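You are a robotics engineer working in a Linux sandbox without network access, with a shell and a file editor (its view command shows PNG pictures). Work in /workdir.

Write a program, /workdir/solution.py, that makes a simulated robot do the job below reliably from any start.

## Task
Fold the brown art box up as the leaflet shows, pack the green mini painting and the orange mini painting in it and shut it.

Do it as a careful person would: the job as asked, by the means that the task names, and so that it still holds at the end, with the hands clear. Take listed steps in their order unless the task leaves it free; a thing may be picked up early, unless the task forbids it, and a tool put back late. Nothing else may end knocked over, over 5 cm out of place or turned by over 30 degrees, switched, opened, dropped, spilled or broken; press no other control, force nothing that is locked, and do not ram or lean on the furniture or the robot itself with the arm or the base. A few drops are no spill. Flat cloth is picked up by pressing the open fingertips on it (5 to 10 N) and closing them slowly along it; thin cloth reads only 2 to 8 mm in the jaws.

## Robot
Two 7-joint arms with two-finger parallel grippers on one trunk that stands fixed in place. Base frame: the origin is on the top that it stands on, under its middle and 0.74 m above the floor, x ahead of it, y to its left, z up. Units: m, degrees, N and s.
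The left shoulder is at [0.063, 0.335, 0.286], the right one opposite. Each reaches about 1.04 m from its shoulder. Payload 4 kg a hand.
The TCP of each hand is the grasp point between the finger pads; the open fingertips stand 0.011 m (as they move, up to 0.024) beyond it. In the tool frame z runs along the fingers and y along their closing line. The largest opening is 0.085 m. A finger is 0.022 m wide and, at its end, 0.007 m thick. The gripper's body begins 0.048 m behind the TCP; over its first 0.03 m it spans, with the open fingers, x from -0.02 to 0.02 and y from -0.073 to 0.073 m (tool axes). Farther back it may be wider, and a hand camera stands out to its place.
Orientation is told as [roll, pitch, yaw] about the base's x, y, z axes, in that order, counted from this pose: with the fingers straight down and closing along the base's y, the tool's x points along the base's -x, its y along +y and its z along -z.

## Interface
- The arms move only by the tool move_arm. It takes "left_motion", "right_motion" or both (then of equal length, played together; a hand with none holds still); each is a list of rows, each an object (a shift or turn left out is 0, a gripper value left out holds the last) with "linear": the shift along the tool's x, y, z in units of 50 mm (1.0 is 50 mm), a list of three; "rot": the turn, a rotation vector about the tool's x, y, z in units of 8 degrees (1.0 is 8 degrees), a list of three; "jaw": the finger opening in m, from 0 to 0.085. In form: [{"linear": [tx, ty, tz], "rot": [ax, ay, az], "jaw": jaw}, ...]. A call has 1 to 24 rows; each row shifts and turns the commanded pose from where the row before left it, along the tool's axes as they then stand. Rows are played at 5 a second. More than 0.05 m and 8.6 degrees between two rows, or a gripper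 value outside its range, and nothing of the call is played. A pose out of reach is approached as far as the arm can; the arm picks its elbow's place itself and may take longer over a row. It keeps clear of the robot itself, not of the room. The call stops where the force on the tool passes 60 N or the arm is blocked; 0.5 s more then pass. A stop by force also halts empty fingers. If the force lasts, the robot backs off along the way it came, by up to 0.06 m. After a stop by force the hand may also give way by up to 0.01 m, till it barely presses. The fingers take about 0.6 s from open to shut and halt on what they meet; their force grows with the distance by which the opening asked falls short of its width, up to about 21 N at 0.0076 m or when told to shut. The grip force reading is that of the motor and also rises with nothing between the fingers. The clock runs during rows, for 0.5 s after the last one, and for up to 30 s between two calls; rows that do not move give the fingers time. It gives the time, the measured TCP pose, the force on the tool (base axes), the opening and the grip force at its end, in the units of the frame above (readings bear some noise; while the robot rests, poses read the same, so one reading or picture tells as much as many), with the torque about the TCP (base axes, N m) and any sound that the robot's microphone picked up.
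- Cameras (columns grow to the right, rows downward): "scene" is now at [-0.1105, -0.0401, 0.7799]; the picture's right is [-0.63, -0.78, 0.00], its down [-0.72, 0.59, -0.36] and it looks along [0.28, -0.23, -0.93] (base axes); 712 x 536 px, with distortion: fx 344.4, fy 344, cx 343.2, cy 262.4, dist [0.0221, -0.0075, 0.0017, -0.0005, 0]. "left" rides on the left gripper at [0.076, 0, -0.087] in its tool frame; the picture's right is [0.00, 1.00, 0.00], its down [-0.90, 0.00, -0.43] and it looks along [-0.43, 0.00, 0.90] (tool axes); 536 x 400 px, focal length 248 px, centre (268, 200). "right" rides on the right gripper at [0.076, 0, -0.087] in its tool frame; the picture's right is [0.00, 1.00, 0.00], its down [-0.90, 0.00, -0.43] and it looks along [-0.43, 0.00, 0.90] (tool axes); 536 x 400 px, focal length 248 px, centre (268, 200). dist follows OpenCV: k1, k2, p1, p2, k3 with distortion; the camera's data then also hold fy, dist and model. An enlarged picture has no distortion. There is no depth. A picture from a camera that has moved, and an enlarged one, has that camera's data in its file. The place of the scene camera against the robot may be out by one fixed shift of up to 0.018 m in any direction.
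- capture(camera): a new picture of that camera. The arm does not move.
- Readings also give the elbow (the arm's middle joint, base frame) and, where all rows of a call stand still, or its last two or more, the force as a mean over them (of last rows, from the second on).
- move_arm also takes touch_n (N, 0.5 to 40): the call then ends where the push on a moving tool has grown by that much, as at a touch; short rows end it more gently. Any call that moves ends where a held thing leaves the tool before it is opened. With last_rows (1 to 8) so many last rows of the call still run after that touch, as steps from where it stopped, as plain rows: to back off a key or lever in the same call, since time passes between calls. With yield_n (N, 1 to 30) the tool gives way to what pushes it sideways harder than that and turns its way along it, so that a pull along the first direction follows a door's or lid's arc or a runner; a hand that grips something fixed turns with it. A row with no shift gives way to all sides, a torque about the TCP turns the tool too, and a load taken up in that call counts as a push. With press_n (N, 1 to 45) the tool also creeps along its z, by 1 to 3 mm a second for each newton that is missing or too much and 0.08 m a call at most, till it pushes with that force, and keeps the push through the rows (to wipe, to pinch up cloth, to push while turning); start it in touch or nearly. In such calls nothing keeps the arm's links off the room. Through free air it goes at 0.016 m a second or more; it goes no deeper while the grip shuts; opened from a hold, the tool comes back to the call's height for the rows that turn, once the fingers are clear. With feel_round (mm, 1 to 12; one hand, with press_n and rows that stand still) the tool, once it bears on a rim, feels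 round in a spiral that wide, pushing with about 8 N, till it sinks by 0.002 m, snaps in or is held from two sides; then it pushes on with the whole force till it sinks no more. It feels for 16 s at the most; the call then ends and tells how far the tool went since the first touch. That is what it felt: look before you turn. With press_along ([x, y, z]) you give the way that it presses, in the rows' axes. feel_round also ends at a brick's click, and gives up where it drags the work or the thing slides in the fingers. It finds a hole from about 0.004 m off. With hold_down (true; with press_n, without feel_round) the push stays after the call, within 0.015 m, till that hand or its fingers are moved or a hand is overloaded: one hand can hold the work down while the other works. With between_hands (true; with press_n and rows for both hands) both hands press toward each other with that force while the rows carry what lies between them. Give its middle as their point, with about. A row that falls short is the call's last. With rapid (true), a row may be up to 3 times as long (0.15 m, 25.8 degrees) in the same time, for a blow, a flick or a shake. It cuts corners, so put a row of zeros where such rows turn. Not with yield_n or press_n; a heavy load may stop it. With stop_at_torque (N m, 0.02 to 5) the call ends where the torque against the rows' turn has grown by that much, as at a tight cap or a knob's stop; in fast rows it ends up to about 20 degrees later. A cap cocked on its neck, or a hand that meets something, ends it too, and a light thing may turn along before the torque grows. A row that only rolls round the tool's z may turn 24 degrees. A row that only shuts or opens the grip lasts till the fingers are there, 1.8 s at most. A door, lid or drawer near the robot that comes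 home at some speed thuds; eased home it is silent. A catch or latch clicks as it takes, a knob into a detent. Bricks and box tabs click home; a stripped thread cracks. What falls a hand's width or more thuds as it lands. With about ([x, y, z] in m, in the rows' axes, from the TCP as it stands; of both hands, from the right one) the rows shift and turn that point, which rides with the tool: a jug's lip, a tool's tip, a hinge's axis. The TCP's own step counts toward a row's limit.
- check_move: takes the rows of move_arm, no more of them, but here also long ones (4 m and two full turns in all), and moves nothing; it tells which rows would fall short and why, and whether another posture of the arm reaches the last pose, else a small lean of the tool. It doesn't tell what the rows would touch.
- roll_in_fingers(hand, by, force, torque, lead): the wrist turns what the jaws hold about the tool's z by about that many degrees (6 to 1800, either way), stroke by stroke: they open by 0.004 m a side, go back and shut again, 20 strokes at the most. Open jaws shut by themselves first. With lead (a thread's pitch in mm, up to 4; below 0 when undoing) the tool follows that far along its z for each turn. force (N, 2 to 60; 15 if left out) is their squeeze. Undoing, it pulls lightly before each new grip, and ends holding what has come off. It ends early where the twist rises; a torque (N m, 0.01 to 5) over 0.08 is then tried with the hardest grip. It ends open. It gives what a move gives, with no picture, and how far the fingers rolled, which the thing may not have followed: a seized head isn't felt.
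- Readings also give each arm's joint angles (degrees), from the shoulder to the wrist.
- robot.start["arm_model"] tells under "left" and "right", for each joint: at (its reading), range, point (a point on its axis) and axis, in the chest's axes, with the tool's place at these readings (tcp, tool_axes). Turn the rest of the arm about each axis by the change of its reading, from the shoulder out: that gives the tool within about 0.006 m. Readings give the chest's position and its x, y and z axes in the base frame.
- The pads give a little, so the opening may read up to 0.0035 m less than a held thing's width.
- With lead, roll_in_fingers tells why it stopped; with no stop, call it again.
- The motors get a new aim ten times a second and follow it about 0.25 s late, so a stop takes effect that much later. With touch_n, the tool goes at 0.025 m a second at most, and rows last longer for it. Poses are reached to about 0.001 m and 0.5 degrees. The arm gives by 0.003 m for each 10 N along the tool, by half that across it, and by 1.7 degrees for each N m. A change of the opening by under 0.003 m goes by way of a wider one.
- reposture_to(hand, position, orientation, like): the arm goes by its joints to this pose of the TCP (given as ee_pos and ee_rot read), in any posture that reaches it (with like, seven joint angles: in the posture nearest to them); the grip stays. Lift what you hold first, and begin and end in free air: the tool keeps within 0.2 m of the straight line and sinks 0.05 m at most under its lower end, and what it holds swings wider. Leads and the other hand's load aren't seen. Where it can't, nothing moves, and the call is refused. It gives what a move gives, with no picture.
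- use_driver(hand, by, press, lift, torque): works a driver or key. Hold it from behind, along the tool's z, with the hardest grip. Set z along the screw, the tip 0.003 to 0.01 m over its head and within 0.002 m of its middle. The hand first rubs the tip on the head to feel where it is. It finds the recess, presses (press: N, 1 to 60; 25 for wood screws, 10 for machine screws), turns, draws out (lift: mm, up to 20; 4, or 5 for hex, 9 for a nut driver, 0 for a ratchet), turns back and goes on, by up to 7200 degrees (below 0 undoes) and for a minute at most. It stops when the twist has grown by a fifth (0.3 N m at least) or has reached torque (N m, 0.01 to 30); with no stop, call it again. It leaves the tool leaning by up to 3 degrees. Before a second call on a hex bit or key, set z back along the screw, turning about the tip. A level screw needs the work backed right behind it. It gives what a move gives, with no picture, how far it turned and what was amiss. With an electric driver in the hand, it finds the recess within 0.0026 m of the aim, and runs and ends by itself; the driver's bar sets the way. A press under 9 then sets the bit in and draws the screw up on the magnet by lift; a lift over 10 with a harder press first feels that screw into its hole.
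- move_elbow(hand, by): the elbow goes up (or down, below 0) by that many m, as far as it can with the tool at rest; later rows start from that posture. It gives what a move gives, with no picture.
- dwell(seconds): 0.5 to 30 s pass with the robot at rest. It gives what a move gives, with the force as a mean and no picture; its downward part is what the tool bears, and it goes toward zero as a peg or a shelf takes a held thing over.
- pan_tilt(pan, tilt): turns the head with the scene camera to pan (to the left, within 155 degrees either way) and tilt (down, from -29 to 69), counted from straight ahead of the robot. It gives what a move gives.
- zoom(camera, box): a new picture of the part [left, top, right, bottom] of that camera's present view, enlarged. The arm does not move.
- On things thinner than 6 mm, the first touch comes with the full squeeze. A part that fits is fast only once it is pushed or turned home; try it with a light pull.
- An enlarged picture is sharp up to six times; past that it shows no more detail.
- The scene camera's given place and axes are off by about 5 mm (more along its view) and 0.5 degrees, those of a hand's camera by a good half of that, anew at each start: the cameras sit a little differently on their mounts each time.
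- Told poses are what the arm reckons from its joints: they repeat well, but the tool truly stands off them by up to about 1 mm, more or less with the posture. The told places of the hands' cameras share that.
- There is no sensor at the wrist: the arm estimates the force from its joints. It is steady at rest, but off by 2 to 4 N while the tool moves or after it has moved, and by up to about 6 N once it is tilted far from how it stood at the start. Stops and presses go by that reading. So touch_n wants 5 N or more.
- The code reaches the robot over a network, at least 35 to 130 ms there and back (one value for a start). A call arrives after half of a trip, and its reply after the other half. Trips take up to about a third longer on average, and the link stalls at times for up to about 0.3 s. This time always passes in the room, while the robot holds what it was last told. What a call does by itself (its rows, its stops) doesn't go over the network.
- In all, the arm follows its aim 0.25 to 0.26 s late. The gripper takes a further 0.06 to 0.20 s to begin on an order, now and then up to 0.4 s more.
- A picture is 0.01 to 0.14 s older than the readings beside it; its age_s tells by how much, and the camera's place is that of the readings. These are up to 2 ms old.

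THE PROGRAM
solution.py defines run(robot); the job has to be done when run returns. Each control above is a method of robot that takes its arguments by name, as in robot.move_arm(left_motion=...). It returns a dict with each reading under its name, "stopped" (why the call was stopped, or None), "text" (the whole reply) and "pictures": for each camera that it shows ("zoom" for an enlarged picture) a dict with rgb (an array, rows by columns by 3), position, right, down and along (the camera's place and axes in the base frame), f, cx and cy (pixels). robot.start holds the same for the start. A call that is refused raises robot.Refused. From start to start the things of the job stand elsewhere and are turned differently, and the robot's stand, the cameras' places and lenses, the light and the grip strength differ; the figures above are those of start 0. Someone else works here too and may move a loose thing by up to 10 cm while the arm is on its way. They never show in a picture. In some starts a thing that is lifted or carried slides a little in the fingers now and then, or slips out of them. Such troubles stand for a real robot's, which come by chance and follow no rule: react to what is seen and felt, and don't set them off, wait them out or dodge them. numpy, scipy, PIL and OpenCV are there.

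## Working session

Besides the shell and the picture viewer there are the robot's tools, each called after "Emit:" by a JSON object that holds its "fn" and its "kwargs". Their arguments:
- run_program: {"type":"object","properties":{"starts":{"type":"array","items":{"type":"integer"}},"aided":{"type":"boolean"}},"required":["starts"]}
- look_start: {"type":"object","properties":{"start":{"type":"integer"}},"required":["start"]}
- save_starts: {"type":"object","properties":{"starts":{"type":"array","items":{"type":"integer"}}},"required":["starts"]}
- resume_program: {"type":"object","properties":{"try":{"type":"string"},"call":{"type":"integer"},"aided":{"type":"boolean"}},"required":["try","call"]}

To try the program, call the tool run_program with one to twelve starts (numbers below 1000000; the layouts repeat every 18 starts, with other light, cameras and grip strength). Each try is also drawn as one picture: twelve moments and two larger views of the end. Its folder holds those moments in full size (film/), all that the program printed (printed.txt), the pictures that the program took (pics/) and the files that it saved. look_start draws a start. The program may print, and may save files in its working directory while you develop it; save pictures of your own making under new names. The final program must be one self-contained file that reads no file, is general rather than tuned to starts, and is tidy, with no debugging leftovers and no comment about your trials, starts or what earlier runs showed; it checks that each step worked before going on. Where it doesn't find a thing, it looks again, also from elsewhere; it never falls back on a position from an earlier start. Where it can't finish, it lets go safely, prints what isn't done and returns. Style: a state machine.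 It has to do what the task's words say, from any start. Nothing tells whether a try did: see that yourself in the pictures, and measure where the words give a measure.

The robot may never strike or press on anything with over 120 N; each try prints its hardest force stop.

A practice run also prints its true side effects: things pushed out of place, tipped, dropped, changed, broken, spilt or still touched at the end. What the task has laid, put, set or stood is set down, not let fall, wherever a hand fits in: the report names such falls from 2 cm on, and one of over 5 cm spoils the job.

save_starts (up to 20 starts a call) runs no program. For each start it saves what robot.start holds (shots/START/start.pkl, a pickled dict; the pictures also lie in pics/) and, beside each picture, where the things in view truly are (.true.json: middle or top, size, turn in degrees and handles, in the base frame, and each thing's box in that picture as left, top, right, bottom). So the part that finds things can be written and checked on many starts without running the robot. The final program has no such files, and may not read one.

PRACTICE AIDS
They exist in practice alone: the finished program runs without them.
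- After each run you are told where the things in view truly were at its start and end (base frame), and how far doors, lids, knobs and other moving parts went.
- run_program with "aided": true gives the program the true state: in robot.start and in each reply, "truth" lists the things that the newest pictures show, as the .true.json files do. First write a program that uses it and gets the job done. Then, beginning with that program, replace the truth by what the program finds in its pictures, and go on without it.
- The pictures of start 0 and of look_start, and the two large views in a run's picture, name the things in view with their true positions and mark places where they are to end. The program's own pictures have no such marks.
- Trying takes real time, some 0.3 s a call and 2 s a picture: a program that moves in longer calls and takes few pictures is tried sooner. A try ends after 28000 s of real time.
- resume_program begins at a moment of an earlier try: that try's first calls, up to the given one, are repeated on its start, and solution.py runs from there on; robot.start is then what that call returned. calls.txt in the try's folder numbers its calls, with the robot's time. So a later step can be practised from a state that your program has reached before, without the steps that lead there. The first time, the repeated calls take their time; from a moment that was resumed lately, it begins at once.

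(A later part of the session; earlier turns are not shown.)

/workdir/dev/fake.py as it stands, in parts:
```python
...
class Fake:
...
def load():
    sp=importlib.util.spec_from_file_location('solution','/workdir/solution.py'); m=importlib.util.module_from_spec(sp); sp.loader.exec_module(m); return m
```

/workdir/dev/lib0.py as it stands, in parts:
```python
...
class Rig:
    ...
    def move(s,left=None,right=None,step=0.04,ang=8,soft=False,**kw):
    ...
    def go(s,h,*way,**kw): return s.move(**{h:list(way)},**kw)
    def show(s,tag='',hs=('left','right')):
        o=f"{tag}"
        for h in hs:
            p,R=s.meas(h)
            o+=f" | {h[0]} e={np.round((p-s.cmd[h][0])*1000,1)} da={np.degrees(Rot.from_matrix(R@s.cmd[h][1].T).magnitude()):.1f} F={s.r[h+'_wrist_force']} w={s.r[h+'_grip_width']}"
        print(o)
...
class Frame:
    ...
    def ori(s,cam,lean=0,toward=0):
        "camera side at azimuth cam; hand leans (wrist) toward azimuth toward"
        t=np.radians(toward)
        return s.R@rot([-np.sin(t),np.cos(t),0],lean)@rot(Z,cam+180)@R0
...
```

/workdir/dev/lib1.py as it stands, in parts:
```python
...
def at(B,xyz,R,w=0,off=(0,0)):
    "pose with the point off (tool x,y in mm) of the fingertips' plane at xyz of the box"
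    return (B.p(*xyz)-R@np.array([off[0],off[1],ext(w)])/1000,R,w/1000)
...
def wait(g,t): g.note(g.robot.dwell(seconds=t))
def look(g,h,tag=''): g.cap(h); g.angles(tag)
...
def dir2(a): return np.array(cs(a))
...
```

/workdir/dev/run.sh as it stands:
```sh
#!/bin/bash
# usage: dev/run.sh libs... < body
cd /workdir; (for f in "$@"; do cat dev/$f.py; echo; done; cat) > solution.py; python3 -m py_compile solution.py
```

```bash
cd /workdir; tail -5 runs/037_start10/calls.txt; sed -n '/^def run/,$p' runs/036_start10/solution.py; cat runs/036_start10/printed.txt | cut -c1-250; cat dev/chk.py dev/fake.py; cat /tmp/t.py
```

```text
214 361.3 s move_arm
215 362.9 s move_arm
216 364.4 s move_arm
217 365.3 s move_arm
218 365.4 s capture
def run(robot):
    g=Rig(robot); B=Frame([0.310,-0.100],0)
    R=B.ori(0,35,0); top=lambda dz: at(B,(72.1,0,43.3+dz),R)
    g.move(right=[top(35),top(4)],left=[at(B,(-205,0,180),B.ori(90)),at(B,(-205,0,95),B.ori(90))]); look(g,'right')
    g.go('right',top(-7),step=0.003); g.show('hold'); look(g,'right')
    g.go('left',*[edge_pose(B,a,30,0) for a in range(45,96,5)]); g.show('95'); look(g,'left')
    for A in((10,15,20,25,30,35,40),(45,50,55),(60,65),(70,75),(80,85),(88,90)):
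        g.go('left',*[push_pose(B,90,a,78,0,0) for a in A]); g.show(A[-1]); look(g,'left')
    g.go('left',push_pose(B,90,90,78,5,0),step=0.003); g.show('press'); look(g,'left'); wait(g,5)
    g.go('left',push_pose(B,90,90,65,-50,0),step=0.01); look(g,'left'); wait(g,15); look(g,'left')
 ANG bw=44.2 fw=89.4 iw=95.9 lbe=88.8 llw=90.7 ls=88.7 l=3.9 lf=96.9 rbe=90.8 rlw=90.1 rs=88.7 wt=83.1 ([0.31, -0.1, 0.002], 90.0, 0)
hold | l e=[0.2 0.7 0.5] da=0.2 F=[0.6, 0.0, 2.2] w=0.0 | r e=[ 1.3 -0.1  4.1] da=0.4 F=[0.0, -0.9, 11.1] w=0.0
 ANG bw=44.2 fw=89.4 iw=95.9 lbe=88.8 llw=90.7 ls=88.7 l=3.9 lf=96.9 rbe=90.8 rlw=90.1 rs=88.7 wt=83.1 ([0.31, -0.1, 0.002], 90.0, 0)
95 | l e=[-0.1  1.  -0.1] da=0.3 F=[-2.2, 0.4, 1.1] w=0.0 | r e=[ 1.5 -0.1  3.9] da=0.4 F=[0.5, -1.0, 11.1] w=0.0
 ANG bw=90.6 fw=89.4 iw=95.9 lbe=90.0 llw=90.7 ls=88.7 l=10.2 lf=97.0 rbe=90.8 rfe=89.6 rlw=90.1 rs=88.7 wt=83.1 ([0.31, -0.1, 0.002], 90.0, 0)
40 | l e=[-0.3  0.7  0.3] da=0.3 F=[-2.4, -0.4, 1.6] w=0.0 | r e=[2.1 0.2 3.6] da=0.4 F=[1.6, -0.4, 10.1] w=0.0
 ANG bw=90.6 fw=89.9 iw=95.9 lbe=90.1 llw=90.7 ls=88.7 l=37.8 lf=96.9 rbe=90.8 rfe=90.2 rlw=90.1 rs=88.7 wt=83.1 ([0.309, -0.1, 0.003], 90.0, 1)
55 | l e=[-0.   0.5  0.2] da=0.3 F=[-2.7, 0.7, 1.6] w=0.0 | r e=[1.7 0.2 3.6] da=0.4 F=[1.0, -0.3, 10.8] w=0.0
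 ANG bw=90.6 fw=89.8 iw=95.9 lbe=90.1 llw=90.7 ls=88.7 l=53.2 lf=96.8 rbe=90.8 rfe=90.0 rlw=90.1 rs=88.7 wt=83.1 ([0.309, -0.1, 0.002], 90.0, 1)
65 | l e=[0.5 1.  0.4] da=0.2 F=[-2.0, 0.3, 2.8] w=0.0 | r e=[1.4 0.1 4. ] da=0.4 F=[1.0, -0.5, 10.6] w=0.0
 ANG bw=90.6 fw=89.4 iw=95.9 lbe=90.1 llw=90.7 ls=88.7 l=63.3 lf=96.8 rbe=90.8 rfe=89.5 rlw=90.1 rs=88.7 wt=83.1 ([0.309, -0.1, 0.002], 90.0, 0)
75 | l e=[-0.1  0.7  0.5] da=0.2 F=[-1.6, 1.8, 2.9] w=0.0 | r e=[1.4 0.1 4. ] da=0.4 F=[1.0, -0.4, 10.7] w=0.0
 ANG bw=90.6 fw=89.4 iw=95.9 lbe=90.1 llw=90.7 ls=88.7 l=73.4 lf=97.2 rbe=90.8 rfe=89.5 rlw=90.1 rs=88.7 wt=83.1 ([0.309, -0.1, 0.002], 90.0, 0)
85 | l e=[-0.   0.3  0.6] da=0.2 F=[-1.5, 0.7, 2.5] w=0.0 | r e=[1.4 0.1 4. ] da=0.4 F=[1.0, -0.6, 10.5] w=0.0
 ANG bw=90.6 fw=89.4 iw=95.9 lbe=90.1 llw=90.7 ls=88.7 l=83.8 lf=96.6 rbe=90.8 rfe=89.5 rlw=90.1 rs=88.7 wt=83.1 ([0.309, -0.1, 0.002], 90.0, 0)
90 | l e=[0.2 0.3 0.9] da=0.2 F=[-2.0, 0.4, 2.7] w=0.0 | r e=[1.4 0.1 4. ] da=0.4 F=[0.9, -0.5, 10.5] w=0.0
 ANG bw=90.6 fw=89.4 iw=95.9 llw=90.7 ls=88.9 l=88.8 lf=96.6 rbe=90.6 rfe=89.5 rlw=90.1 rs=88.9 wt=83.1 ([0.309, -0.1, 0.002], 90.0, 0)
press | l e=[0.3 0.5 1.2] da=0.2 F=[-2.0, 1.7, 5.0] w=0.0 | r e=[1.4 0.1 4. ] da=0.4 F=[0.8, -0.7, 10.4] w=0.0
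 ANG bw=90.6 fw=89.4 iw=95.9 llw=90.7 ls=89.3 l=92.1 lf=96.5 rbe=90.4 rfe=89.5 rlw=90.1 rs=89.3 wt=83.1 ([0.309, -0.1, 0.002], 90.0, 0)
 ANG bw=81.3 fw=89.4 iw=95.9 lbe=88.9 llw=90.7 ls=89.5 l=64.9 lf=96.5 rbe=88.9 rfe=89.5 rlw=90.1 rs=89.5 wt=83.1 ([0.309, -0.1, 0.002], 90.0, 0)
 ANG bw=81.4 fw=89.4 iw=95.9 lbe=88.9 llw=90.1 ls=89.4 l=65.0 lf=96.5 rbe=88.9 rfe=89.5 rlw=90.1 rs=89.5 wt=83.1 ([0.309, -0.1, 0.002], 90.0, 0)
"offline reach and clearance checks"
import sys,pickle; sys.path.insert(0,'/workdir/dev')
import numpy as np
from kin import Arm
_d=pickle.load(open('/workdir/shots/10/start.pkl','rb'))
ARM={h:Arm(_d['arm_model'][h],np.array(_d['chest position'])) for h in('left','right')}
def ext(w): return np.interp(w,[0,20,40,60,85],[24,23.3,21.3,17.8,11])
def boxes(w):
    e=ext(w); a=w/2; B=[]   # x0,x1,y0,y1,h0,h1
    top=np.interp(w,[0,85],[62,73])
    for s in(1,-1):
        L=[(-11,11,a,a+6.5,-e,-e+37),(-11,11,a,a+12.5,-e+6,-e+37)]
        for k in range(5):
            f0,f1=k/5,(k+1)/5; h0=-e+30+(63+e-30)*f0; h1=-e+30+(63+e-30)*f1
            y1=a+22+(top-a-22)*f1
            L.append((-18,18,a*(1-f1),y1,h0,h1))
        for b in L: B.append((b[0],b[1],*sorted((s*b[2],s*b[3])),b[4],b[5]))
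    B+=[(-20,20,-top,top,63,80),(-30,30,-50,50,80,100),(-38,38,-28,28,95,150),(-28,28,-38,38,95,150),(-53,-30,-19,19,82,122),(30,100,-21,21,80,118),(38,80,-45,45,130,170),(-42,42,-30,30,150,310),(-30,30,-42,42,150,310)]
    B=np.array(B,float); return np.c_[B[:,:4],-B[:,5],-B[:,4]]/1000
_c={}
def cloud(w):
    w=round(w)
    if w not in _c:
        B=boxes(w); P=[]
        for b in B:
            g=np.meshgrid(*[np.linspace(b[2*i],b[2*i+1],max(2,int((b[2*i+1]-b[2*i])/0.014)+2)) for i in range(3)],indexing='ij')
            m=np.zeros(g[0].shape,bool); m[[0,-1]]=True; m[:,[0,-1]]=True; m[:,:,[0,-1]]=True
            P.append(np.stack([a[m] for a in g],-1))
        _c[w]=(B,np.vstack(P))
    return _c[w]
def sd(B,P):
    c=(B[:,::2]+B[:,1::2])/2; e=(B[:,1::2]-B[:,::2])/2
    q=np.abs(P[:,None]-c)-e
    return np.linalg.norm(np.maximum(q,0),axis=2)+np.minimum(q.max(2),0)
def gap(a,b):
    out=[]
    for u,v in((a,b),(b,a)):
        B,_=cloud((u[2] or 0)*1000); _,P=cloud((v[2] or 0)*1000)
        out.append(sd(B,(P@v[1].T+v[0]-u[0])@u[1]).min())
    return min(out)*1000
def seg(a,b,c,d):
    t=np.linspace(0,1,15)[:,None]; return np.linalg.norm((a+(b-a)*t)[:,None]-(c+(d-c)*t)[None],axis=2).min()
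def solve(h,pose,q0=None):
    A=ARM[h]
    q,e,P=A.ik(pose[0],pose[1],A.at if q0 is None else q0,n=40 if q0 is None else 22)
    return q,e,P
def verify(name,left,right,every=1):
    n=max(len(left),len(right)); W={'left':list(left)+[left[-1]]*(n-len(left)),'right':list(right)+[right[-1]]*(n-len(right))}
    Q={h:[] for h in W}; E={h:0 for h in W}; G=[];F=[]
    for i in sorted(set(list(range(0,n,every))+[n-1])):
        PP={}
        for h in W:
            q,e,P=solve(h,W[h][i],Q[h][-1] if Q[h] else None); Q[h].append(q); E[h]=max(E[h],e); PP[h]=P
        G.append(gap(W['left'][i],W['right'][i]))
        F.append(min(seg(PP['left'][a],PP['left'][b],PP['right'][c],PP['right'][d]) for a,b in((3,5),(5,6)) for c,d in((3,5),(5,6)))*1000-100)
    s=f'{name:16s} gap {min(G):4.0f}@{int(np.argmin(G))} arms {min(F):4.0f}'
    for h in W:
        q=np.degrees(Q[h]); s+=f" | {h[0]} e{E[h]*1000:.0f} j2 {q[:,1].min():.0f} j4 {q[:,3].min():.0f}..{q[:,3].max():.0f} j6 {q[:,5].min():.0f}..{q[:,5].max():.0f} j7 {q[0,6]:.0f}>{abs(q[:,6]).max():.0f}"
    print(s)
"dry run: plays a program's rows kinematically, reports reach and hand clearance per call"
import sys,pickle,json,glob,importlib.util,traceback; sys.path.insert(0,'/workdir/dev')
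from chk import *
from lib0 import rpy2R,R2rpy,Rot
class Refused(Exception): pass
class Fake:
    Refused=Refused
    def __init__(s,start=10,poses=None,quiet=False):
        s.start=pickle.load(open(f'/workdir/shots/{start}/start.pkl','rb')); s.start['text']=''
        s.P={h:[np.array(s.start[h+'_ee_pos']),rpy2R(s.start[h+'_ee_rot']),0.085] for h in('left','right')}
        s.q={h:np.radians(s.start[h+'_joint angles']) for h in s.P}; s.t=0; s.n=0; s.quiet=quiet
        if poses:
            for h in poses: s.P[h]=list(poses[h]); s.q[h]=solve(h,poses[h])[0]
        s.start.update(s.reply())
    def reply(s):
        r={'stopped':None,'text':'','time_s':s.t,'pictures':s.start['pictures'],'truth':[]}
        for h in s.P:
            r[h+'_ee_pos']=list(s.P[h][0]); r[h+'_ee_rot']=list(R2rpy(s.P[h][1])); r[h+'_wrist_force']=[0,0,0]; r[h+'_grip_width']=s.P[h][2]; r[h+'_ft_torque']=[0,0,0]
            r[h+'_joint angles']=list(np.degrees(s.q[h])); r[h+'_grasp_force']=0
        return r
    def move_arm(s,left_motion=None,right_motion=None,**kw):
        M={'left':left_motion,'right':right_motion}; n=len(left_motion or right_motion); G=[];Q={h:[] for h in M};E={h:0 for h in M};F=[];Zm=[]
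        for i in range(n):
            PP={}
            for h in M:
                if M[h]:
                    w=M[h][i]; p,R,j=s.P[h]
                    s.P[h]=[p+R@np.array(w.get('linear',[0,0,0]))*0.05,R@Rot.from_rotvec(np.radians(np.array(w.get('rot',[0,0,0]))*8)).as_matrix(),w.get('jaw',j)]
            if i%3 and i<n-1: continue
            for h in M:
                q,e,P=solve(h,s.P[h],s.q[h]); q=s.q[h]+(q-s.q[h]+np.pi)%(2*np.pi)-np.pi; s.q[h]=q; Q[h].append(np.degrees(q)); E[h]=max(E[h],e); PP[h]=P
                Zm.append((cloud(s.P[h][2]*1000)[1]@s.P[h][1].T+s.P[h][0])[:,2].min()*1000)
            G.append(gap(s.P['left'],s.P['right']))
            F.append(min(seg(PP['left'][a],PP['left'][b],PP['right'][c],PP['right'][d]) for a,b in((3,5),(5,6)) for c,d in((3,5),(5,6)))*1000-100)
        s.t+=0.2*n+0.5; s.n+=1
        fr=[f for f in traceback.extract_stack() if 'solution' in f.filename and f.name not in('move','go','note')][-1]
        o=f'{s.n:3d} t{s.t:4.0f} {fr.name}:{fr.lineno} n{n} gap {min(G):.0f} arms {min(F):.0f} z {min(Zm):.0f}'; bad=min(G)<12 or min(F)<15
        for h in M:
            q=np.array(Q[h]); o+=f" | {h[0]} e{E[h]*1000:.0f} j4 {q[:,3].min():.0f}..{q[:,3].max():.0f} j6 {q[:,5].min():.0f}..{q[:,5].max():.0f} j7 {q[:,6].min():.0f}..{q[:,6].max():.0f}"
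            bad|=E[h]>0.002 or q[:,3].max()>143 or q[:,3].min()<15 or abs(q[:,5]).max()>112 or abs(q[:,6]).max()>165
        if bad or not s.quiet: print(o+(' <<<<' if bad else ''))
        return s.reply()
    def dwell(s,seconds): s.t+=seconds; return s.reply()
    def capture(s,camera): return s.reply()
    def pan_tilt(s,**k): return s.reply()
def load():
    sp=importlib.util.spec_from_file_location('solution','/workdir/solution.py'); m=importlib.util.module_from_spec(sp); sp.loader.exec_module(m); return m
import sys; sys.path.insert(0,'/workdir/dev')
from fake import *
m=load(); B=m.Frame([0.359,-0.1],0)
m.Rig.show=m.Rig.angles=lambda *a:0
m.print=lambda *a:0
m.tframe=lambda g:m.Frame([0.31,-0.1],0)
f=Fake(10,{'right':m.at(B,(63,0,70),B.ori(-90),30),'left':m.at(B,(-125,90,90),B.ori(80))},quiet=True)
m.run(f)
```

View /workdir/runs/037_start10/film.png

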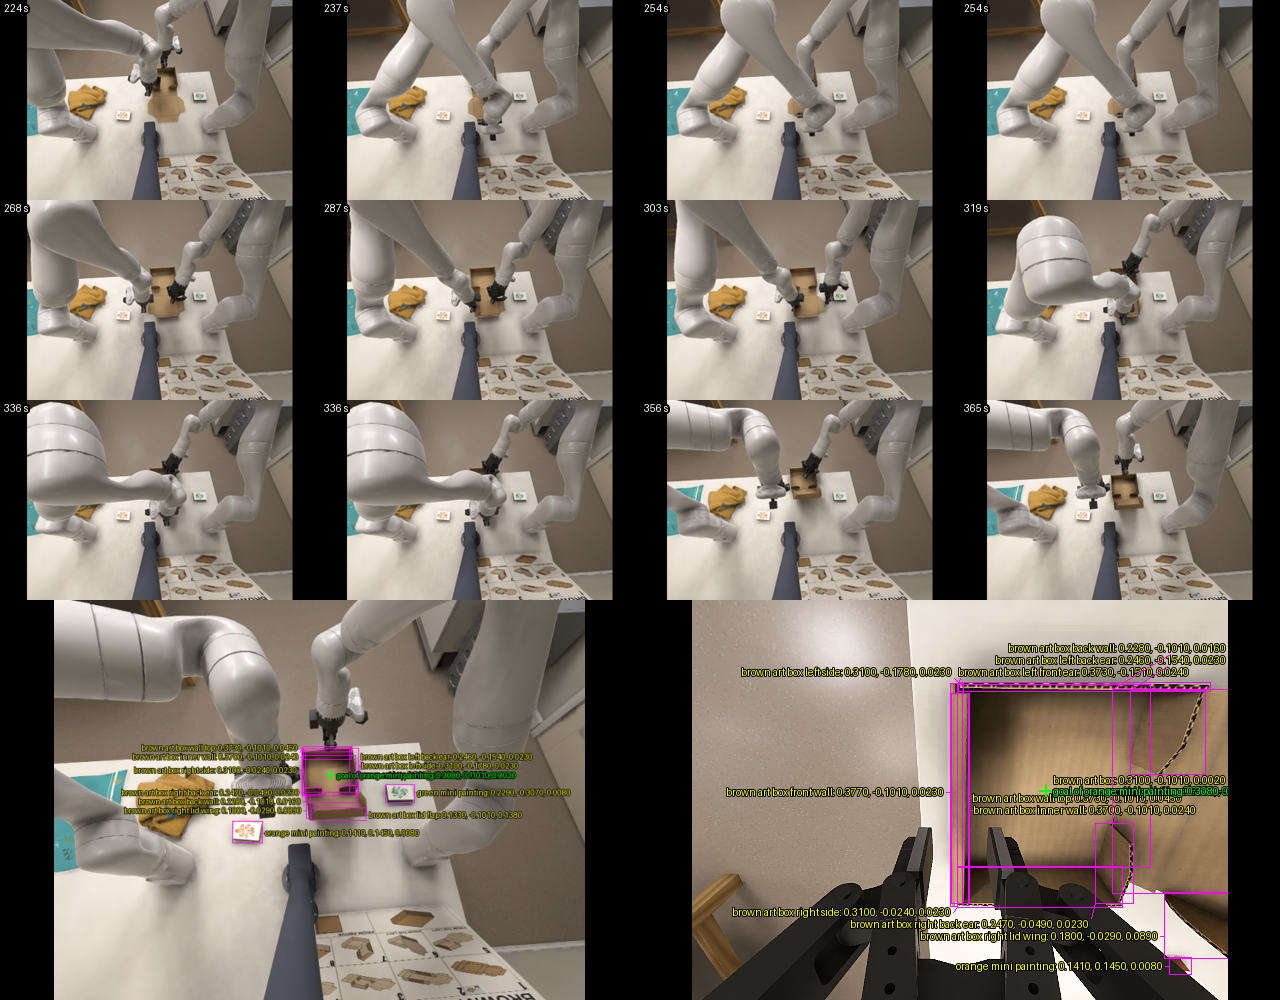

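```bash
cd /workdir; dev/run.sh lib0 lib1 <<'E'
def lidp(B,psi,r,press=0,y=0):
    q=np.array([-66.5,44.5])+r*dir2(psi)+(1.5-press)*dir2(psi+90)
    return at(B,(q[0]-11,y,q[1]),B.ori(180))
def edgep(B,tb,below=22):
    E=np.array([-66.5,1.5])+166*dir2(180-tb)
    return at(B,(E[0]-12.5,0,E[1]-below),B.ori(180))
def tuck(B,x,z,lean=12): return at(B,(x,0,z),B.ori(0,lean,0),0,(-11,0))
def run(robot):
    g=Rig(robot); B=Frame([0.310,-0.101],0)
    R=B.ori(0,35,0); top=lambda dz: at(B,(72.1,0,43.3+dz),R)
    g.go('right',at(B,(90,0,100),B.ori(-45,15,0)),top(35))
    g.move(right=[top(4)],left=[at(B,(-205,0,180),B.ori(180)),at(B,(-205,0,95),B.ori(180))])
    g.go('right',top(-7),step=0.003); g.show('hold')
    g.go('left',*[edgep(B,a) for a in range(45,96,5)]); g.show('95'); look(g,'left')
    g.go('left',*[lidp(B,p,r) for p,r in((80,98),(75,90),(70,80),(65,70),(60,60),(55,52),(50,45),(45,40),(40,35))]); g.show('40'); look(g,'right')
    g.go('right',top(10),tuck(B,95,60),step=0.01); g.show('free'); look(g,'right')
    g.go('left',lidp(B,34,32),lidp(B,28,30)); g.show('28'); look(g,'right')
    g.go('right',tuck(B,84,72),tuck(B,70,72),step=0.005); g.show('t70'); look(g,'right')
    g.move(right=[tuck(B,58,60)],left=[lidp(B,24,30)],step=0.004); g.show('t58'); look(g,'right')
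    g.move(right=[tuck(B,52,49)],left=[lidp(B,20,30)],step=0.004); g.show('t52'); look(g,'right')
    g.go('left',lidp(B,10,30),step=0.002); g.show('10'); look(g,'right')
    g.go('right',tuck(B,75,52),tuck(B,95,80),step=0.01); g.show('away'); look(g,'right')
    g.go('left',lidp(B,0,30),lidp(B,0,30,2),step=0.002); g.show('0'); look(g,'right')
    g.go('left',lidp(B,0,100,2),step=0.01); g.show('front'); look(g,'right'); wait(g,5)
    g.go('left',lidp(B,0,100,-40),step=0.01); look(g,'right'); wait(g,20); look(g,'right')
E
cat > /tmp/t.py <<'E'
import sys; sys.path.insert(0,'/workdir/dev')
from fake import *
m=load(); B=m.Frame([0.31,-0.1],0)
m.Rig.show=m.Rig.angles=lambda *a:0
m.print=lambda *a:0
f=Fake(10,{'right':m.at(B,(63,0,70),B.ori(-90),30),'left':m.at(B,(-150,150,220),B.ori(-178))},quiet=False)
m.run(f)
E
python3 /tmp/t.py
```

```text
  1 t   3 run:294 n13 gap 171 arms 165 z 72 | l e0 j4 116..116 j6 61..61 j7 107..107 | r e0 j4 80..112 j6 40..82 j7 -117..-19
  2 t   5 run:295 n8 gap 244 arms 180 z 41 | l e0 j4 102..113 j6 45..60 j7 94..103 | r e0 j4 81..81 j6 79..79 j7 -17..-16
  3 t   6 run:296 n4 gap 245 arms 199 z 30 | l e0 j4 105..105 j6 45..45 j7 96..97 | r e0 j4 81..81 j6 78..79 j7 -16..-16
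  4 t   9 run:297 n11 gap 138 arms 64 z 30 | l e0 j4 94..105 j6 46..56 j7 98..115 | r e0 j4 81..81 j6 78..78 j7 -16..-16
  5 t  12 run:298 n9 gap 91 arms 63 z 30 | l e0 j4 94..98 j6 45..56 j7 115..117 | r e0 j4 81..81 j6 78..78 j7 -16..-16
  6 t  13 run:299 n5 gap 75 arms 70 z 38 | l e0 j4 98..98 j6 45..45 j7 116..116 | r e0 j4 81..97 j6 55..79 j7 -22..-16
  7 t  14 run:300 n2 gap 75 arms 73 z 55 | l e0 j4 98..99 j6 44..45 j7 116..116 | r e0 j4 97..97 j6 55..55 j7 -22..-22
  8 t  16 run:301 n7 gap 50 arms 64 z 58 | l e0 j4 99..99 j6 44..44 j7 116..116 | r e0 j4 98..101 j6 54..55 j7 -23..-22
  9 t  17 run:302 n5 gap 37 arms 54 z 55 | l e0 j4 99..99 j6 44..44 j7 117..117 | r e0 j4 102..104 j6 51..53 j7 -23..-23
 10 t  19 run:303 n4 gap 30 arms 47 z 44 | l e0 j4 99..99 j6 44..44 j7 117..117 | r e0 j4 104..105 j6 48..50 j7 -23..-23
 11 t  20 run:304 n3 gap 28 arms 46 z 44 | l e0 j4 99..99 j6 43..43 j7 117..117 | r e0 j4 105..105 j6 48..48 j7 -23..-23
 12 t  22 run:305 n7 gap 36 arms 53 z 45 | l e0 j4 99..99 j6 43..43 j7 117..117 | r e0 j4 96..104 j6 49..57 j7 -23..-23
 13 t  23 run:306 n4 gap 70 arms 83 z 44 | l e0 j4 99..99 j6 42..43 j7 117..117 | r e0 j4 96..96 j6 57..57 j7 -23..-23
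 14 t  25 run:307 n7 gap 2 arms 18 z 44 | l e0 j4 92..98 j6 42..46 j7 118..124 | r e0 j4 96..96 j6 57..57 j7 -23..-23 <<<<
 15 t  31 run:308 n5 gap 0 arms 9 z 52 | l e0 j4 90..91 j6 47..52 j7 124..124 | r e0 j4 96..96 j6 57..57 j7 -23..-23 <<<<
```

```bash
cd /workdir; sed -i "s/g.go('right',tuck(B,75,52),tuck(B,95,80),step=0.01)/g.go('right',tuck(B,75,52),tuck(B,95,80),tuck(B,140,90),step=0.01)/" solution.py; python3 /tmp/t.py | tail -3
```

```text
 13 t  24 run:306 n4 gap 116 arms 106 z 44 | l e0 j4 99..99 j6 42..43 j7 117..117 | r e0 j4 87..87 j6 64..64 j7 -21..-21
 14 t  26 run:307 n7 gap 47 arms 62 z 44 | l e0 j4 92..98 j6 42..46 j7 118..124 | r e0 j4 87..87 j6 64..64 j7 -21..-21
 15 t  32 run:308 n5 gap 45 arms 36 z 52 | l e0 j4 90..91 j6 47..52 j7 124..124 | r e0 j4 87..87 j6 64..64 j7 -21..-21
```

Emit:
{"fn": "resume_program", "kwargs": {"try": "037_start10", "call": 218, "aided": true}}

```text
start 10: the program ran to its end; ended at 421 s after 30 calls; force stops 0; side effects: art box flap is still touched; picture: runs/038_start10/film.png
truly, at the start (base frame, m): brown art box middle [0.206, -0.118, 0.002], turned 89.0 degrees; green mini painting middle [0.229, -0.307, 0.008], turned 177.0 degrees; brown art box inside top [0.204, -0.118, 0.003], turned 89.0 degrees; orange mini painting middle [0.141, 0.145, 0.008], turned 171.0 degrees; brown art box right front ear middle [0.298, -0.022, 0.002], turned to -0.0 degrees (shut 90.0, open 0.0); brown art box inner wall middle [0.344, -0.121, 0.002], turned to 0.0 degrees (shut 90.0, open 0.0); brown art box wall top middle [0.319, -0.12, 0.002], turned to -0.0 degrees (shut 90.0, open 0.0); brown art box front wall middle [0.294, -0.12, 0.002], turned to -0.0 degrees (shut 90.0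, open 0.0); brown art box right side middle [0.208, -0.02, 0.002], turned to 0.0 degrees (shut 90.0, open 0.0); brown art box left front ear middle [0.295, -0.218, 0.002], turned to -0.0 degrees (shut 90.0, open 0.0); brown art box left side middle [0.204, -0.216, 0.002], turned to 0.0 degrees (shut 90.0, open 0.0); brown art box right back ear middle [0.12, -0.019, 0.002], turned to 0.0 degrees (shut 90.0, open 0.0); brown art box back wall middle [0.118, -0.116, 0.002], turned to -0.0 degrees (shut 90.0, open 0.0); brown art box left back ear middle [0.117, -0.214, 0.002], turned to 0.0 degrees (shut 90.0, open 0.0); brown art box right lid wing middle [0.034, -0.027, 0.002], turned to 0.0 degrees (shut 90.0, open 0.0); brown art box lid middle [0.035, -0.115, 0.002], turned to -0.0 degrees (shut 90.0, open 0.0)
truly, at the end (base frame, m): brown art box middle [0.386, -0.1, 0.002], turned 90.0 degrees; green mini painting middle [0.229, -0.307, 0.008], turned 177.0 degrees; orange mini painting middle [0.141, 0.145, 0.008], turned 171.0 degrees; brown art box lid flap middle [0.442, -0.1, 0.092], turned to 52.0 degrees (shut 90.0, open 0.0); brown art box lid middle [0.371, -0.1, 0.073], turned to 69.6 degrees (shut 90.0, open 0.0); brown art box wall top middle [0.451, -0.1, 0.044], turned to 83.1 degrees (shut 90.0, open 0.0); brown art box back wall middle [0.318, -0.1, 0.025], turned to 83.4 degrees (shut 90.0, open 0.0); brown art box front wall middle [0.454, -0.1, 0.022], turned to 89.3 degrees (shut 90.0, open 0.0); brown art box inner wall middle [0.446, -0.1, 0.023], turned to 95.8 degrees (shut 90.0, open 0.0); brown art box left lid wing middle [0.381, -0.172, 0.06], turned to 90.3 degrees (shut 90.0, open 0.0); brown art box right lid wing middle [0.38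, -0.028, 0.06], turned to 89.9 degrees (shut 90.0, open 0.0); brown art box left side middle [0.387, -0.177, 0.024], turned to 88.7 degrees (shut 90.0, open 0.0); brown art box right side middle [0.387, -0.023, 0.024], turned to 88.7 degrees (shut 90.0, open 0.0)
truly, parts that move: brown art box right front ear turns from 90 (shut) to 0 (open) degrees: -0 at the start, -0 to -0 on the way, -0 at the end; brown art box inner wall turns from 90 (shut) to 0 (open) degrees: 0 at the start, 0 to 96.9 on the way, 95.8 at the end; brown art box wall top turns from 90 (shut) to 0 (open) degrees: -0 at the start, -0 to 83.7 on the way, 83.1 at the end; brown art box front wall turns from 90 (shut) to 0 (open) degrees: -0 at the start, -0 to 89.5 on the way, 89.3 at the end; brown art box right side turns from 90 (shut) to 0 (open) degrees: 0 at the start, 0 to 88.7 on the way, 88.7 at the end; brown art box left front ear turns from 90 (shut) to 0 (open) degrees: -0 at the start, -0 to 89.6 on the way, 89.6 at the end; brown art box left side turns from 90 (shut) to 0 (open) degrees: 0 at the start, 0 to 88.8 on the way, 88.7 at the end; brown art box right back ear turns from 90 (shut) to 0 (open) degrees: 0 at the start, 0 to 90.9 on the way, 88.9 at the end
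] da=0.3 F=[-2.8, 1.4, 5.5] w=0.0 | r e=[-0.9  0.3  0. ] da=0.2 F=[-2.1, -0.2, 1.0] w=0.0
 ANG bw=90.6 fw=89.4 iw=95.8 lbe=90.1 llw=90.4 ls=88.7 l=48.7 lf=57.7 rbe=90.7 rlw=90.0 rs=88.7 wt=83.1 ([0.31, -0.101, 0.002], 90.0, 0)
28 | l e=[0.4 0.1 1.2] da=0.4 F=[-1.4, 1.6, 7.8] w=0.0 | r e=[-0.7  0.5 -0.1] da=0.2 F=[-2.0, -0.6, 0.6] w=0.0
 ANG bw=90.6 fw=89.3 iw=95.8 lbe=90.1 llw=90.4 ls=88.7 l=59.5 lf=57.7 rbe=90.7 rlw=90.0 rs=88.7 wt=83.1 ([0.31, -0.101, 0.002], 90.0, 0)
t70 | l e=[0.3 0.1 1. ] da=0.4 F=[-1.5, 1.9, 6.9] w=0.0 | r e=[-0.1  0.3  0.2] da=0.1 F=[0.4, -0.3, -1.0] w=0.0
 ANG bw=90.6 fw=89.3 iw=95.8 lbe=90.1 llw=90.4 ls=88.7 l=59.8 lf=57.7 rbe=90.7 rlw=90.0 rs=88.7 wt=83.1 ([0.31, -0.101, 0.002], 90.0, 0)
t58 | l e=[-1.2 -0.2  2.3] da=0.3 F=[-3.0, 2.3, 9.7] w=0.0 | r e=[0.1 0.4 0.1] da=0.2 F=[3.4, -1.1, 2.6] w=0.0
 ANG bw=90.0 fw=89.3 iw=95.8 lbe=89.6 llw=90.4 ls=88.7 l=60.6 lf=84.9 rbe=90.7 rlw=90.0 rs=88.7 wt=83.1 ([0.31, -0.101, 0.002], 90.0, 0)
t52 | l e=[-0.8 -0.2  2.7] da=0.3 F=[-2.8, 3.4, 10.9] w=0.0 | r e=[0.7 0.4 0.3] da=0.1 F=[3.2, 0.1, 2.6] w=0.0
 ANG bw=90.6 fw=89.3 iw=95.8 lbe=90.1 llw=90.4 ls=88.7 l=63.3 lf=98.5 rbe=90.7 rlw=90.0 rs=88.7 wt=83.1 ([0.31, -0.101, 0.001], 90.0, 0)
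10 | l e=[-1.6 -0.5  5.4] da=0.5 F=[-4.7, 2.4, 14.3] w=0.0 | r e=[ 0.5  0.5 -0.1] da=0.1 F=[2.8, 0.3, 2.2] w=0.0
 ANG bw=90.6 fw=89.3 iw=95.8 lbe=90.1 llw=90.4 ls=88.7 l=68.0 lf=105.0 rbe=90.7 rlw=90.0 rs=88.7 wt=83.1 ([0.31, -0.101, 0.001], 90.0, 0)
away | l e=[ 0.2 -0.1  0.3] da=0.5 F=[-1.0, 0.0, 4.2] w=0.0 | r e=[-0.3  0.  -0.7] da=0.3 F=[0.0, -0.8, 1.5] w=0.0
 ANG bw=90.6 fw=89.3 iw=95.8 lbe=90.1 llw=90.4 ls=88.7 l=78.5 lf=59.1 rbe=90.7 rlw=90.0 rs=88.7 wt=83.1 ([0.31, -0.101, 0.002], 90.0, 0)
0 | l e=[ 0.1 -0.2  3.9] da=0.4 F=[-1.1, 2.8, 11.3] w=0.0 | r e=[-0.3  0.2 -0.1] da=0.2 F=[0.2, -1.1, 1.1] w=0.0
 ANG bw=90.6 fw=89.3 iw=95.8 lbe=90.1 llw=90.4 ls=88.7 l=84.4 lf=41.3 rbe=90.7 rlw=90.0 rs=88.7 wt=83.1 ([0.31, -0.101, 0.001], 90.0, 0)
front | l e=[-2.1 -1.3  4.1] da=0.5 F=[-5.7, 0.7, 10.7] w=0.0 | r e=[-0.3  0.2 -0.1] da=0.2 F=[0.3, -1.0, 1.2] w=0.0
 ANG bw=90.7 fw=89.4 iw=95.8 lbe=90.2 llw=90.4 ls=88.7 l=84.7 lf=39.1 rbe=90.8 rlw=90.0 rs=88.7 wt=83.1 ([0.378, -0.102, 0.001], 90.0, 0)
 ANG bw=83.4 fw=89.4 iw=95.8 lbe=89.0 llw=90.3 ls=88.8 l=69.7 lf=51.6 rbe=88.9 rlw=90.0 rs=88.7 wt=83.1 ([0.386, -0.1, 0.002], 90.0, 1)
 ANG bw=83.4 fw=89.3 iw=95.8 lbe=88.9 llw=90.3 ls=88.7 l=69.6 lf=52.0 rbe=88.9 rlw=89.9 rs=88.7 wt=83.1 ([0.386, -0.1, 0.002], 90.0, 1)
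```

```bash
cd /workdir; grep -n "" runs/038_start10/calls.txt | tail -32 | head -14; dev/run.sh lib0 lib1 <<'E'
def lidp(B,psi,r,press=0,y=0):
    q=np.array([-66.5,44.5])+r*dir2(psi)+(1.5-press)*dir2(psi+90)
    return at(B,(q[0]-11,y,q[1]),B.ori(180))
def edgep(B,tb,below=22):
    E=np.array([-66.5,1.5])+166*dir2(180-tb)
    return at(B,(E[0]-12.5,0,E[1]-below),B.ori(180))
def tuck(B,x,z,lean=15): return at(B,(x,0,z),B.ori(0,lean,0),0,(-11,0))
def onflap(B,psi,f,s=23,out=0):
    q=np.array([-66.5,44.5])+122.5*dir2(psi)+s*dir2(psi-f)+(1.5+out)*dir2(psi-f+90)
    return tuck(B,q[0],max(q[1],50))
def run(robot):
    g=Rig(robot); B=Frame([0.310,-0.101],0)
    R=B.ori(0,35,0); top=lambda dz: at(B,(72.1,0,43.3+dz),R)
    g.go('right',at(B,(90,0,100),B.ori(-45,15,0)),top(35))
    g.move(right=[top(4)],left=[at(B,(-205,0,180),B.ori(180)),at(B,(-205,0,95),B.ori(180))])
    g.go('right',top(-7),step=0.003); g.show('hold')
    g.go('left',*[edgep(B,a) for a in range(45,96,5)])
    g.go('left',*[lidp(B,p,r) for p,r in((80,98),(75,90),(70,80),(65,70),(60,60),(55,52),(50,45),(45,40),(40,36))])
    g.go('right',top(10),tuck(B,95,60),tuck(B,95,110),step=0.01)
    g.go('left',lidp(B,34,36,0.5),lidp(B,28,36,1)); g.show('28'); look(g,'right')
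    g.go('right',onflap(B,28,50,25,5),onflap(B,28,60),step=0.01)
    g.go('right',*[onflap(B,28,f) for f in range(65,106,5)]); g.show('f105'); look(g,'right')
    g.move(right=[onflap(B,p,105) for p in range(27,17,-1)],left=[lidp(B,p,36,1.5) for p in range(27,17,-1)]); g.show('p18'); look(g,'right')
    g.move(right=[onflap(B,p,105-(18-p)*1.5) for p in range(17,10,-1)],left=[lidp(B,p,36,2) for p in range(17,10,-1)]); g.show('p11'); look(g,'right')
    g.go('right',tuck(B,75,52),tuck(B,80,80),step=0.01); g.show('away'); look(g,'right')
    g.go('left',lidp(B,5,36,2),lidp(B,0,36,3),step=0.001); g.show('0'); look(g,'right')
    g.go('right',tuck(B,45,70),tuck(B,45,55),step=0.01); g.go('right',tuck(B,45,44),step=0.002); g.show('front'); look(g,'right'); wait(g,5)
    g.move(left=[lidp(B,0,36,-40)],right=[tuck(B,45,90)],step=0.005); look(g,'right'); wait(g,25); look(g,'right')
E
python3 /tmp/t.py | cut -c1-70
```

```text
217:217 365.3 s move_arm
218:218 365.4 s capture
219:219 368.6 s move_arm
220:220 370.8 s move_arm
221:221 372.2 s move_arm
222:222 374.9 s move_arm
223:223 375.0 s capture
224:224 377.4 s move_arm
225:225 377.5 s capture
226:226 379.2 s move_arm
227:227 379.2 s capture
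228:228 380.2 s move_arm
229:229 380.3 s capture
230:230 382.3 s move_arm
  1 t   3 run:297 n13 gap 171 arms 165 z 72 | l e0 j4 116..116 j6 61..
  2 t   5 run:298 n8 gap 244 arms 180 z 41 | l e0 j4 102..113 j6 45..6
  3 t   6 run:299 n4 gap 245 arms 199 z 30 | l e0 j4 105..105 j6 45..4
  4 t   9 run:300 n11 gap 138 arms 64 z 30 | l e0 j4 94..105 j6 46..56
  5 t  12 run:301 n9 gap 90 arms 63 z 30 | l e0 j4 94..98 j6 45..56 j7
  6 t  14 run:302 n10 gap 80 arms 81 z 38 | l e0 j4 98..98 j6 45..45 j
  7 t  15 run:303 n2 gap 76 arms 91 z 62 | l e0 j4 98..98 j6 45..45 j7
  8 t  16 run:304 n4 gap 42 arms 62 z 62 | l e0 j4 98..98 j6 45..45 j7
  9 t  18 run:305 n9 gap 28 arms 48 z 62 | l e0 j4 98..98 j6 45..45 j7
 10 t  21 run:306 n10 gap 28 arms 48 z 54 | l e0 j4 98..98 j6 44..44 j
 11 t  23 run:307 n7 gap 30 arms 50 z 44 | l e0 j4 98..98 j6 43..44 j7
 12 t  24 run:308 n5 gap 42 arms 62 z 45 | l e0 j4 98..98 j6 43..43 j7
 13 t  27 run:309 n9 gap 55 arms 75 z 43 | l e0 j4 98..98 j6 42..43 j7
 14 t  28 run:310 n6 gap 20 arms 40 z 43 | l e0 j4 98..98 j6 42..42 j7
 15 t  30 run:310 n6 gap 20 arms 40 z 38 | l e0 j4 98..98 j6 42..42 j7
 16 t  38 run:311 n10 gap 20 arms 40 z 43 | l e0 j4 96..98 j6 43..48 j
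```

Emit:
{"fn": "resume_program", "kwargs": {"try": "037_start10", "call": 218, "aided": true}}

```text
start 10: the program ran to its end; ended at 431 s after 27 calls; force stops 0; side effects: none; picture: runs/039_start10/film.png
truly, at the start (base frame, m): brown art box middle [0.206, -0.118, 0.002], turned 89.0 degrees; green mini painting middle [0.229, -0.307, 0.008], turned 177.0 degrees; brown art box inside top [0.204, -0.118, 0.003], turned 89.0 degrees; orange mini painting middle [0.141, 0.145, 0.008], turned 171.0 degrees; brown art box right front ear middle [0.298, -0.022, 0.002], turned to -0.0 degrees (shut 90.0, open 0.0); brown art box inner wall middle [0.344, -0.121, 0.002], turned to 0.0 degrees (shut 90.0, open 0.0); brown art box wall top middle [0.319, -0.12, 0.002], turned to -0.0 degrees (shut 90.0, open 0.0); brown art box front wall middle [0.294, -0.12, 0.002], turned to -0.0 degrees (shut 90.0, open 0.0); brown art box right side middle [0.208, -0.02, 0.002], turned to 0.0 degrees (shut 90.0, open 0.0); brown art box left front ear middle [0.295, -0.218, 0.002], turned to -0.0 degrees (shut 90.0, open 0.0); brown art box left side middle [0.204, -0.216, 0.002], turned to 0.0 degrees (shut 90.0, open 0.0); brown art box right back ear middle [0.12, -0.019, 0.002], turned to 0.0 degrees (shut 90.0, open 0.0); brown art box back wall middle [0.118, -0.116, 0.002], turned to -0.0 degrees (shut 90.0, open 0.0); brown art box left back ear middle [0.117, -0.214, 0.002], turned to 0.0 degrees (shut 90.0, open 0.0); brown art box right lid wing middle [0.034, -0.027, 0.002], turned to 0.0 degrees (shut 90.0, open 0.0); brown art box lid middle [0.035, -0.115, 0.002], turned to -0.0 degrees (shut 90.0, open 0.0)
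truly, at the end (base frame, m): brown art box middle [0.311, -0.101, 0.002], turned 90.0 degrees; green mini painting middle [0.229, -0.307, 0.008], turned 177.0 degrees; brown art box inside top [0.309, -0.101, 0.003], turned 90.0 degrees; orange mini painting middle [0.141, 0.145, 0.008], turned 171.0 degrees; brown art box wall top middle [0.375, -0.101, 0.045], turned to 83.2 degrees (shut 90.0, open 0.0); brown art box lid middle [0.305, -0.101, 0.044], turned to 92.0 degrees (shut 90.0, open 0.0); brown art box lid flap middle [0.367, -0.101, 0.026], turned to 87.9 degrees (shut 90.0, open 0.0); brown art box inner wall middle [0.371, -0.101, 0.024], turned to 95.8 degrees (shut 90.0, open 0.0); brown art box front wall middle [0.378, -0.101, 0.023], turned to 89.3 degrees (shut 90.0, open 0.0); brown art box back wall middle [0.244, -0.101, 0.023], turned to 88.7 degrees (shut 90.0, open 0.0); brown art box right back ear middle [0.247, -0.049, 0.023], turned to 89.8 degrees (shut 90.0, open 0.0); brown art box left back ear middle [0.248, -0.154, 0.023], turned to 89.4 degrees (shut 90.0, open 0.0); brown art box right lid wing middle [0.307, -0.029, 0.028], turned to 90.0 degrees (shut 90.0, open 0.0); brown art box left lid wing middle [0.308, -0.173, 0.028], turned to 90.3 degrees (shut 90.0, open 0.0); brown art box right side middle [0.311, -0.024, 0.023], turned to 89.1 degrees (shut 90.0, open 0.0); brown art box left side middle [0.312, -0.178, 0.023], turned to 89.1 degrees (shut 90.0, open 0.0)
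truly, parts that move: brown art box right front ear turns from 90 (shut) to 0 (open) degrees: -0 at the start, -0 to -0 on the way, -0 at the end; brown art box inner wall turns from 90 (shut) to 0 (open) degrees: 0 at the start, 0 to 95.8 on the way, 95.8 at the end; brown art box wall top turns from 90 (shut) to 0 (open) degrees: -0 at the start, -0 to 83.2 on the way, 83.2 at the end; brown art box front wall turns from 90 (shut) to 0 (open) degrees: -0 at the start, -0 to 89.4 on the way, 89.3 at the end; brown art box right side turns from 90 (shut) to 0 (open) degrees: 0 at the start, 0 to 89.1 on the way, 89.1 at the end; brown art box left front ear turns from 90 (shut) to 0 (open) degrees: -0 at the start, -0 to 89.6 on the way, 89.6 at the end; brown art box left side turns from 90 (shut) to 0 (open) degrees: 0 at the start, 0 to 89.1 on the way, 89.1 at the end; brown art box right back ear turns from 90 (shut) to 0 (open) degrees: 0 at the start, 0 to 90.8 on the way, 89.8 at the end
hold | l e=[-0.1  0.5 -0.3] da=0.3 F=[-1.4, 1.6, 1.5] w=0.0 | r e=[1.2 0.8 4.4] da=0.4 F=[0.1, -1.1, 12.9] w=0.0
28 | l e=[ 0.  -0.1  0.4] da=0.2 F=[-3.6, 3.2, 4.7] w=0.0 | r e=[-0.3  0.2 -0.5] da=0.4 F=[-0.6, -1.2, -0.8] w=0.0
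 ANG bw=90.6 fw=89.3 iw=95.8 lbe=90.1 llw=90.4 ls=88.7 l=61.3 lf=57.7 rbe=90.7 rlw=90.0 rs=88.7 wt=83.1 ([0.311, -0.101, 0.002], 90.0, 0)
f105 | l e=[-1.  -0.4  0.1] da=0.3 F=[-4.6, 3.2, 2.9] w=0.0 | r e=[1.1 0.6 0.7] da=0.2 F=[4.3, -1.6, 3.1] w=0.0
 ANG bw=88.2 fw=89.3 iw=95.8 lbe=89.4 llw=90.4 ls=88.7 l=64.8 lf=102.2 rbe=90.7 rlw=90.0 rs=88.7 wt=83.1 ([0.311, -0.101, 0.002], 90.0, 0)
p18 | l e=[-1.1 -0.3  0.6] da=0.2 F=[-4.7, 1.5, 5.5] w=0.0 | r e=[0.8 0.8 0.6] da=0.3 F=[1.1, -0.4, 2.4] w=0.0
 ANG bw=88.5 fw=89.3 iw=95.8 lbe=89.4 llw=90.4 ls=88.7 l=74.4 lf=103.1 rbe=90.7 rlw=90.0 rs=88.7 wt=83.1 ([0.31, -0.101, 0.002], 90.0, 0)
p11 | l e=[-0.5 -0.4  2.3] da=0.3 F=[-4.1, 0.5, 6.9] w=0.0 | r e=[ 0.1  0.5 -0.4] da=0.4 F=[0.2, 0.0, 2.4] w=0.0
 ANG bw=89.8 fw=89.3 iw=95.8 lbe=89.5 llw=90.4 ls=88.7 l=78.4 lf=96.2 rbe=90.7 rlw=90.0 rs=88.7 wt=83.1 ([0.31, -0.101, 0.002], 90.0, 0)
away | l e=[-0.1 -0.4  2.2] da=0.3 F=[-3.5, 0.4, 6.2] w=0.0 | r e=[-0.   0.   0.3] da=0.4 F=[-0.6, -0.7, -1.1] w=0.0
 ANG bw=90.0 fw=89.3 iw=95.8 lbe=89.5 llw=90.4 ls=88.7 l=78.4 lf=96.3 rbe=90.7 rlw=90.0 rs=88.7 wt=83.1 ([0.31, -0.101, 0.002], 90.0, 0)
0 | l e=[ 0.4 -0.2  2.8] da=0.3 F=[-0.1, 2.6, 8.2] w=0.0 | r e=[-0.   0.1 -0. ] da=0.4 F=[-0.4, -0.8, -0.8] w=0.0
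 ANG bw=89.3 fw=89.3 iw=95.8 lbe=89.5 llw=90.4 ls=89.0 l=90.7 lf=89.3 rbe=90.7 rlw=90.0 rs=89.0 wt=83.1 ([0.311, -0.101, 0.002], 90.0, 0)
front | l e=[ 0.4 -0.4  2.6] da=0.2 F=[0.2, 2.2, 7.9] w=0.0 | r e=[-0.2  0.2  7.4] da=0.4 F=[-4.2, -2.8, 19.1] w=0.0
 ANG bw=89.3 fw=89.3 iw=95.8 lbe=89.5 llw=90.3 ls=89.0 l=91.2 lf=88.8 rbe=90.6 rlw=90.0 rs=89.0 wt=83.1 ([0.311, -0.101, 0.001], 90.0, 0)
 ANG bw=88.7 fw=89.3 iw=95.8 lbe=89.4 llw=90.3 ls=89.1 l=92.0 lf=87.9 rbe=89.8 rlw=90.0 rs=89.1 wt=83.2 ([0.311, -0.101, 0.002], 90.0, 0)
 ANG bw=88.7 fw=89.3 iw=95.8 lbe=89.4 llw=90.3 ls=89.1 l=92.0 lf=87.9 rbe=89.8 rlw=90.0 rs=89.1 wt=83.2 ([0.311, -0.101, 0.002], 90.0, 0)
```

```bash
cd /workdir; ls runs/039_start10/pics | tail -20; cat dev/mont.py; cat dev/pic.py; python3 dev/mont.py /tmp/m.png 3 0.8 $(ls runs/039_start10/pics/*right.png | tail -6)
```

```text
263_right.json
263_right.png
271_right.json
271_right.png
275_right.json
275_right.png
277_right.json
277_right.png
279_right.json
279_right.png
281_right.json
281_right.png
283_right.json
283_right.png
286_right.json
286_right.png
290_right.json
290_right.png
293_right.json
293_right.png
import sys,cv2,numpy as np,os
out=sys.argv[1]; cols=int(sys.argv[2]); sc=float(sys.argv[3]); fs=sys.argv[4:]
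ims=[]
for f in fs:
    im=cv2.imread(f); h=int(400*sc); w=int(536*sc)
    s=min(h/im.shape[0],w/im.shape[1]); im=cv2.resize(im,None,fx=s,fy=s,interpolation=cv2.INTER_AREA if s<1 else cv2.INTER_CUBIC)
    c=np.zeros((h,w,3),np.uint8); c[:min(h,im.shape[0]),:min(w,im.shape[1])]=im[:h,:w]
    cv2.putText(c,os.path.basename(f)[:-4],(4,14),0,0.5,(0,255,255),1); ims.append(c)
while len(ims)%cols: ims.append(ims[0]*0)
cv2.imwrite(out,np.vstack([np.hstack(ims[i:i+cols]) for i in range(0,len(ims),cols)]))
import cv2,json,numpy as np
def load(f):
    f=f.replace('.png','')
    j=json.load(open(f+'.json')); p={k:(np.array(v) if isinstance(v,list) else v) for k,v in j.items()}
    p['rgb']=cv2.imread(f+'.png')[:,:,::-1].copy(); return p
def proj(p,P):
    d=P-p['position']; z=d@p['along']
    x=(d@p['right'])/z; y=(d@p['down'])/z
    if 'dist' in p:
        k1,k2,p1,p2,k3=p['dist']; r2=x*x+y*y; k=1+k1*r2+k2*r2*r2+k3*r2**3
        x,y=x*k+2*p1*x*y+p2*(r2+2*x*x),y*k+p1*(r2+2*y*y)+2*p2*x*y
    return p['cx']+p['f']*x,p['cy']+p.get('fy',p['f'])*y
def ortho(p,c,yaw,xr,yr,z,ppm):
    xs=np.arange(xr[0],xr[1],1/ppm); ys=np.arange(yr[1],yr[0],-1/ppm)
    gx,gy=np.meshgrid(xs,ys); a=np.radians(yaw)
    P=np.stack([c[0]+(gx*np.cos(a)-gy*np.sin(a))/1000,c[1]+(gx*np.sin(a)+gy*np.cos(a))/1000,gx*0+z],-1)
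    u,v=proj(p,P)
    return cv2.remap(p['rgb'],u.astype(np.float32),v.astype(np.float32),cv2.INTER_CUBIC)[:,:,::-1].copy()
def grid(im,xr,yr,ppm,st=20):
    for x in range(int(np.ceil(xr[0]/st))*st,xr[1],st):
        u=int((x-xr[0])*ppm); im[::4,u]=(255,0,0); cv2.putText(im,str(x),(u+2,12),0,0.4,(0,0,255),1)
    for y in range(int(np.ceil(yr[0]/st))*st+st,yr[1],st):
        v=int((yr[1]-y)*ppm); im[v,::4]=(255,0,0); cv2.putText(im,str(y),(2,v-2),0,0.4,(0,0,255),1)
    return im
```

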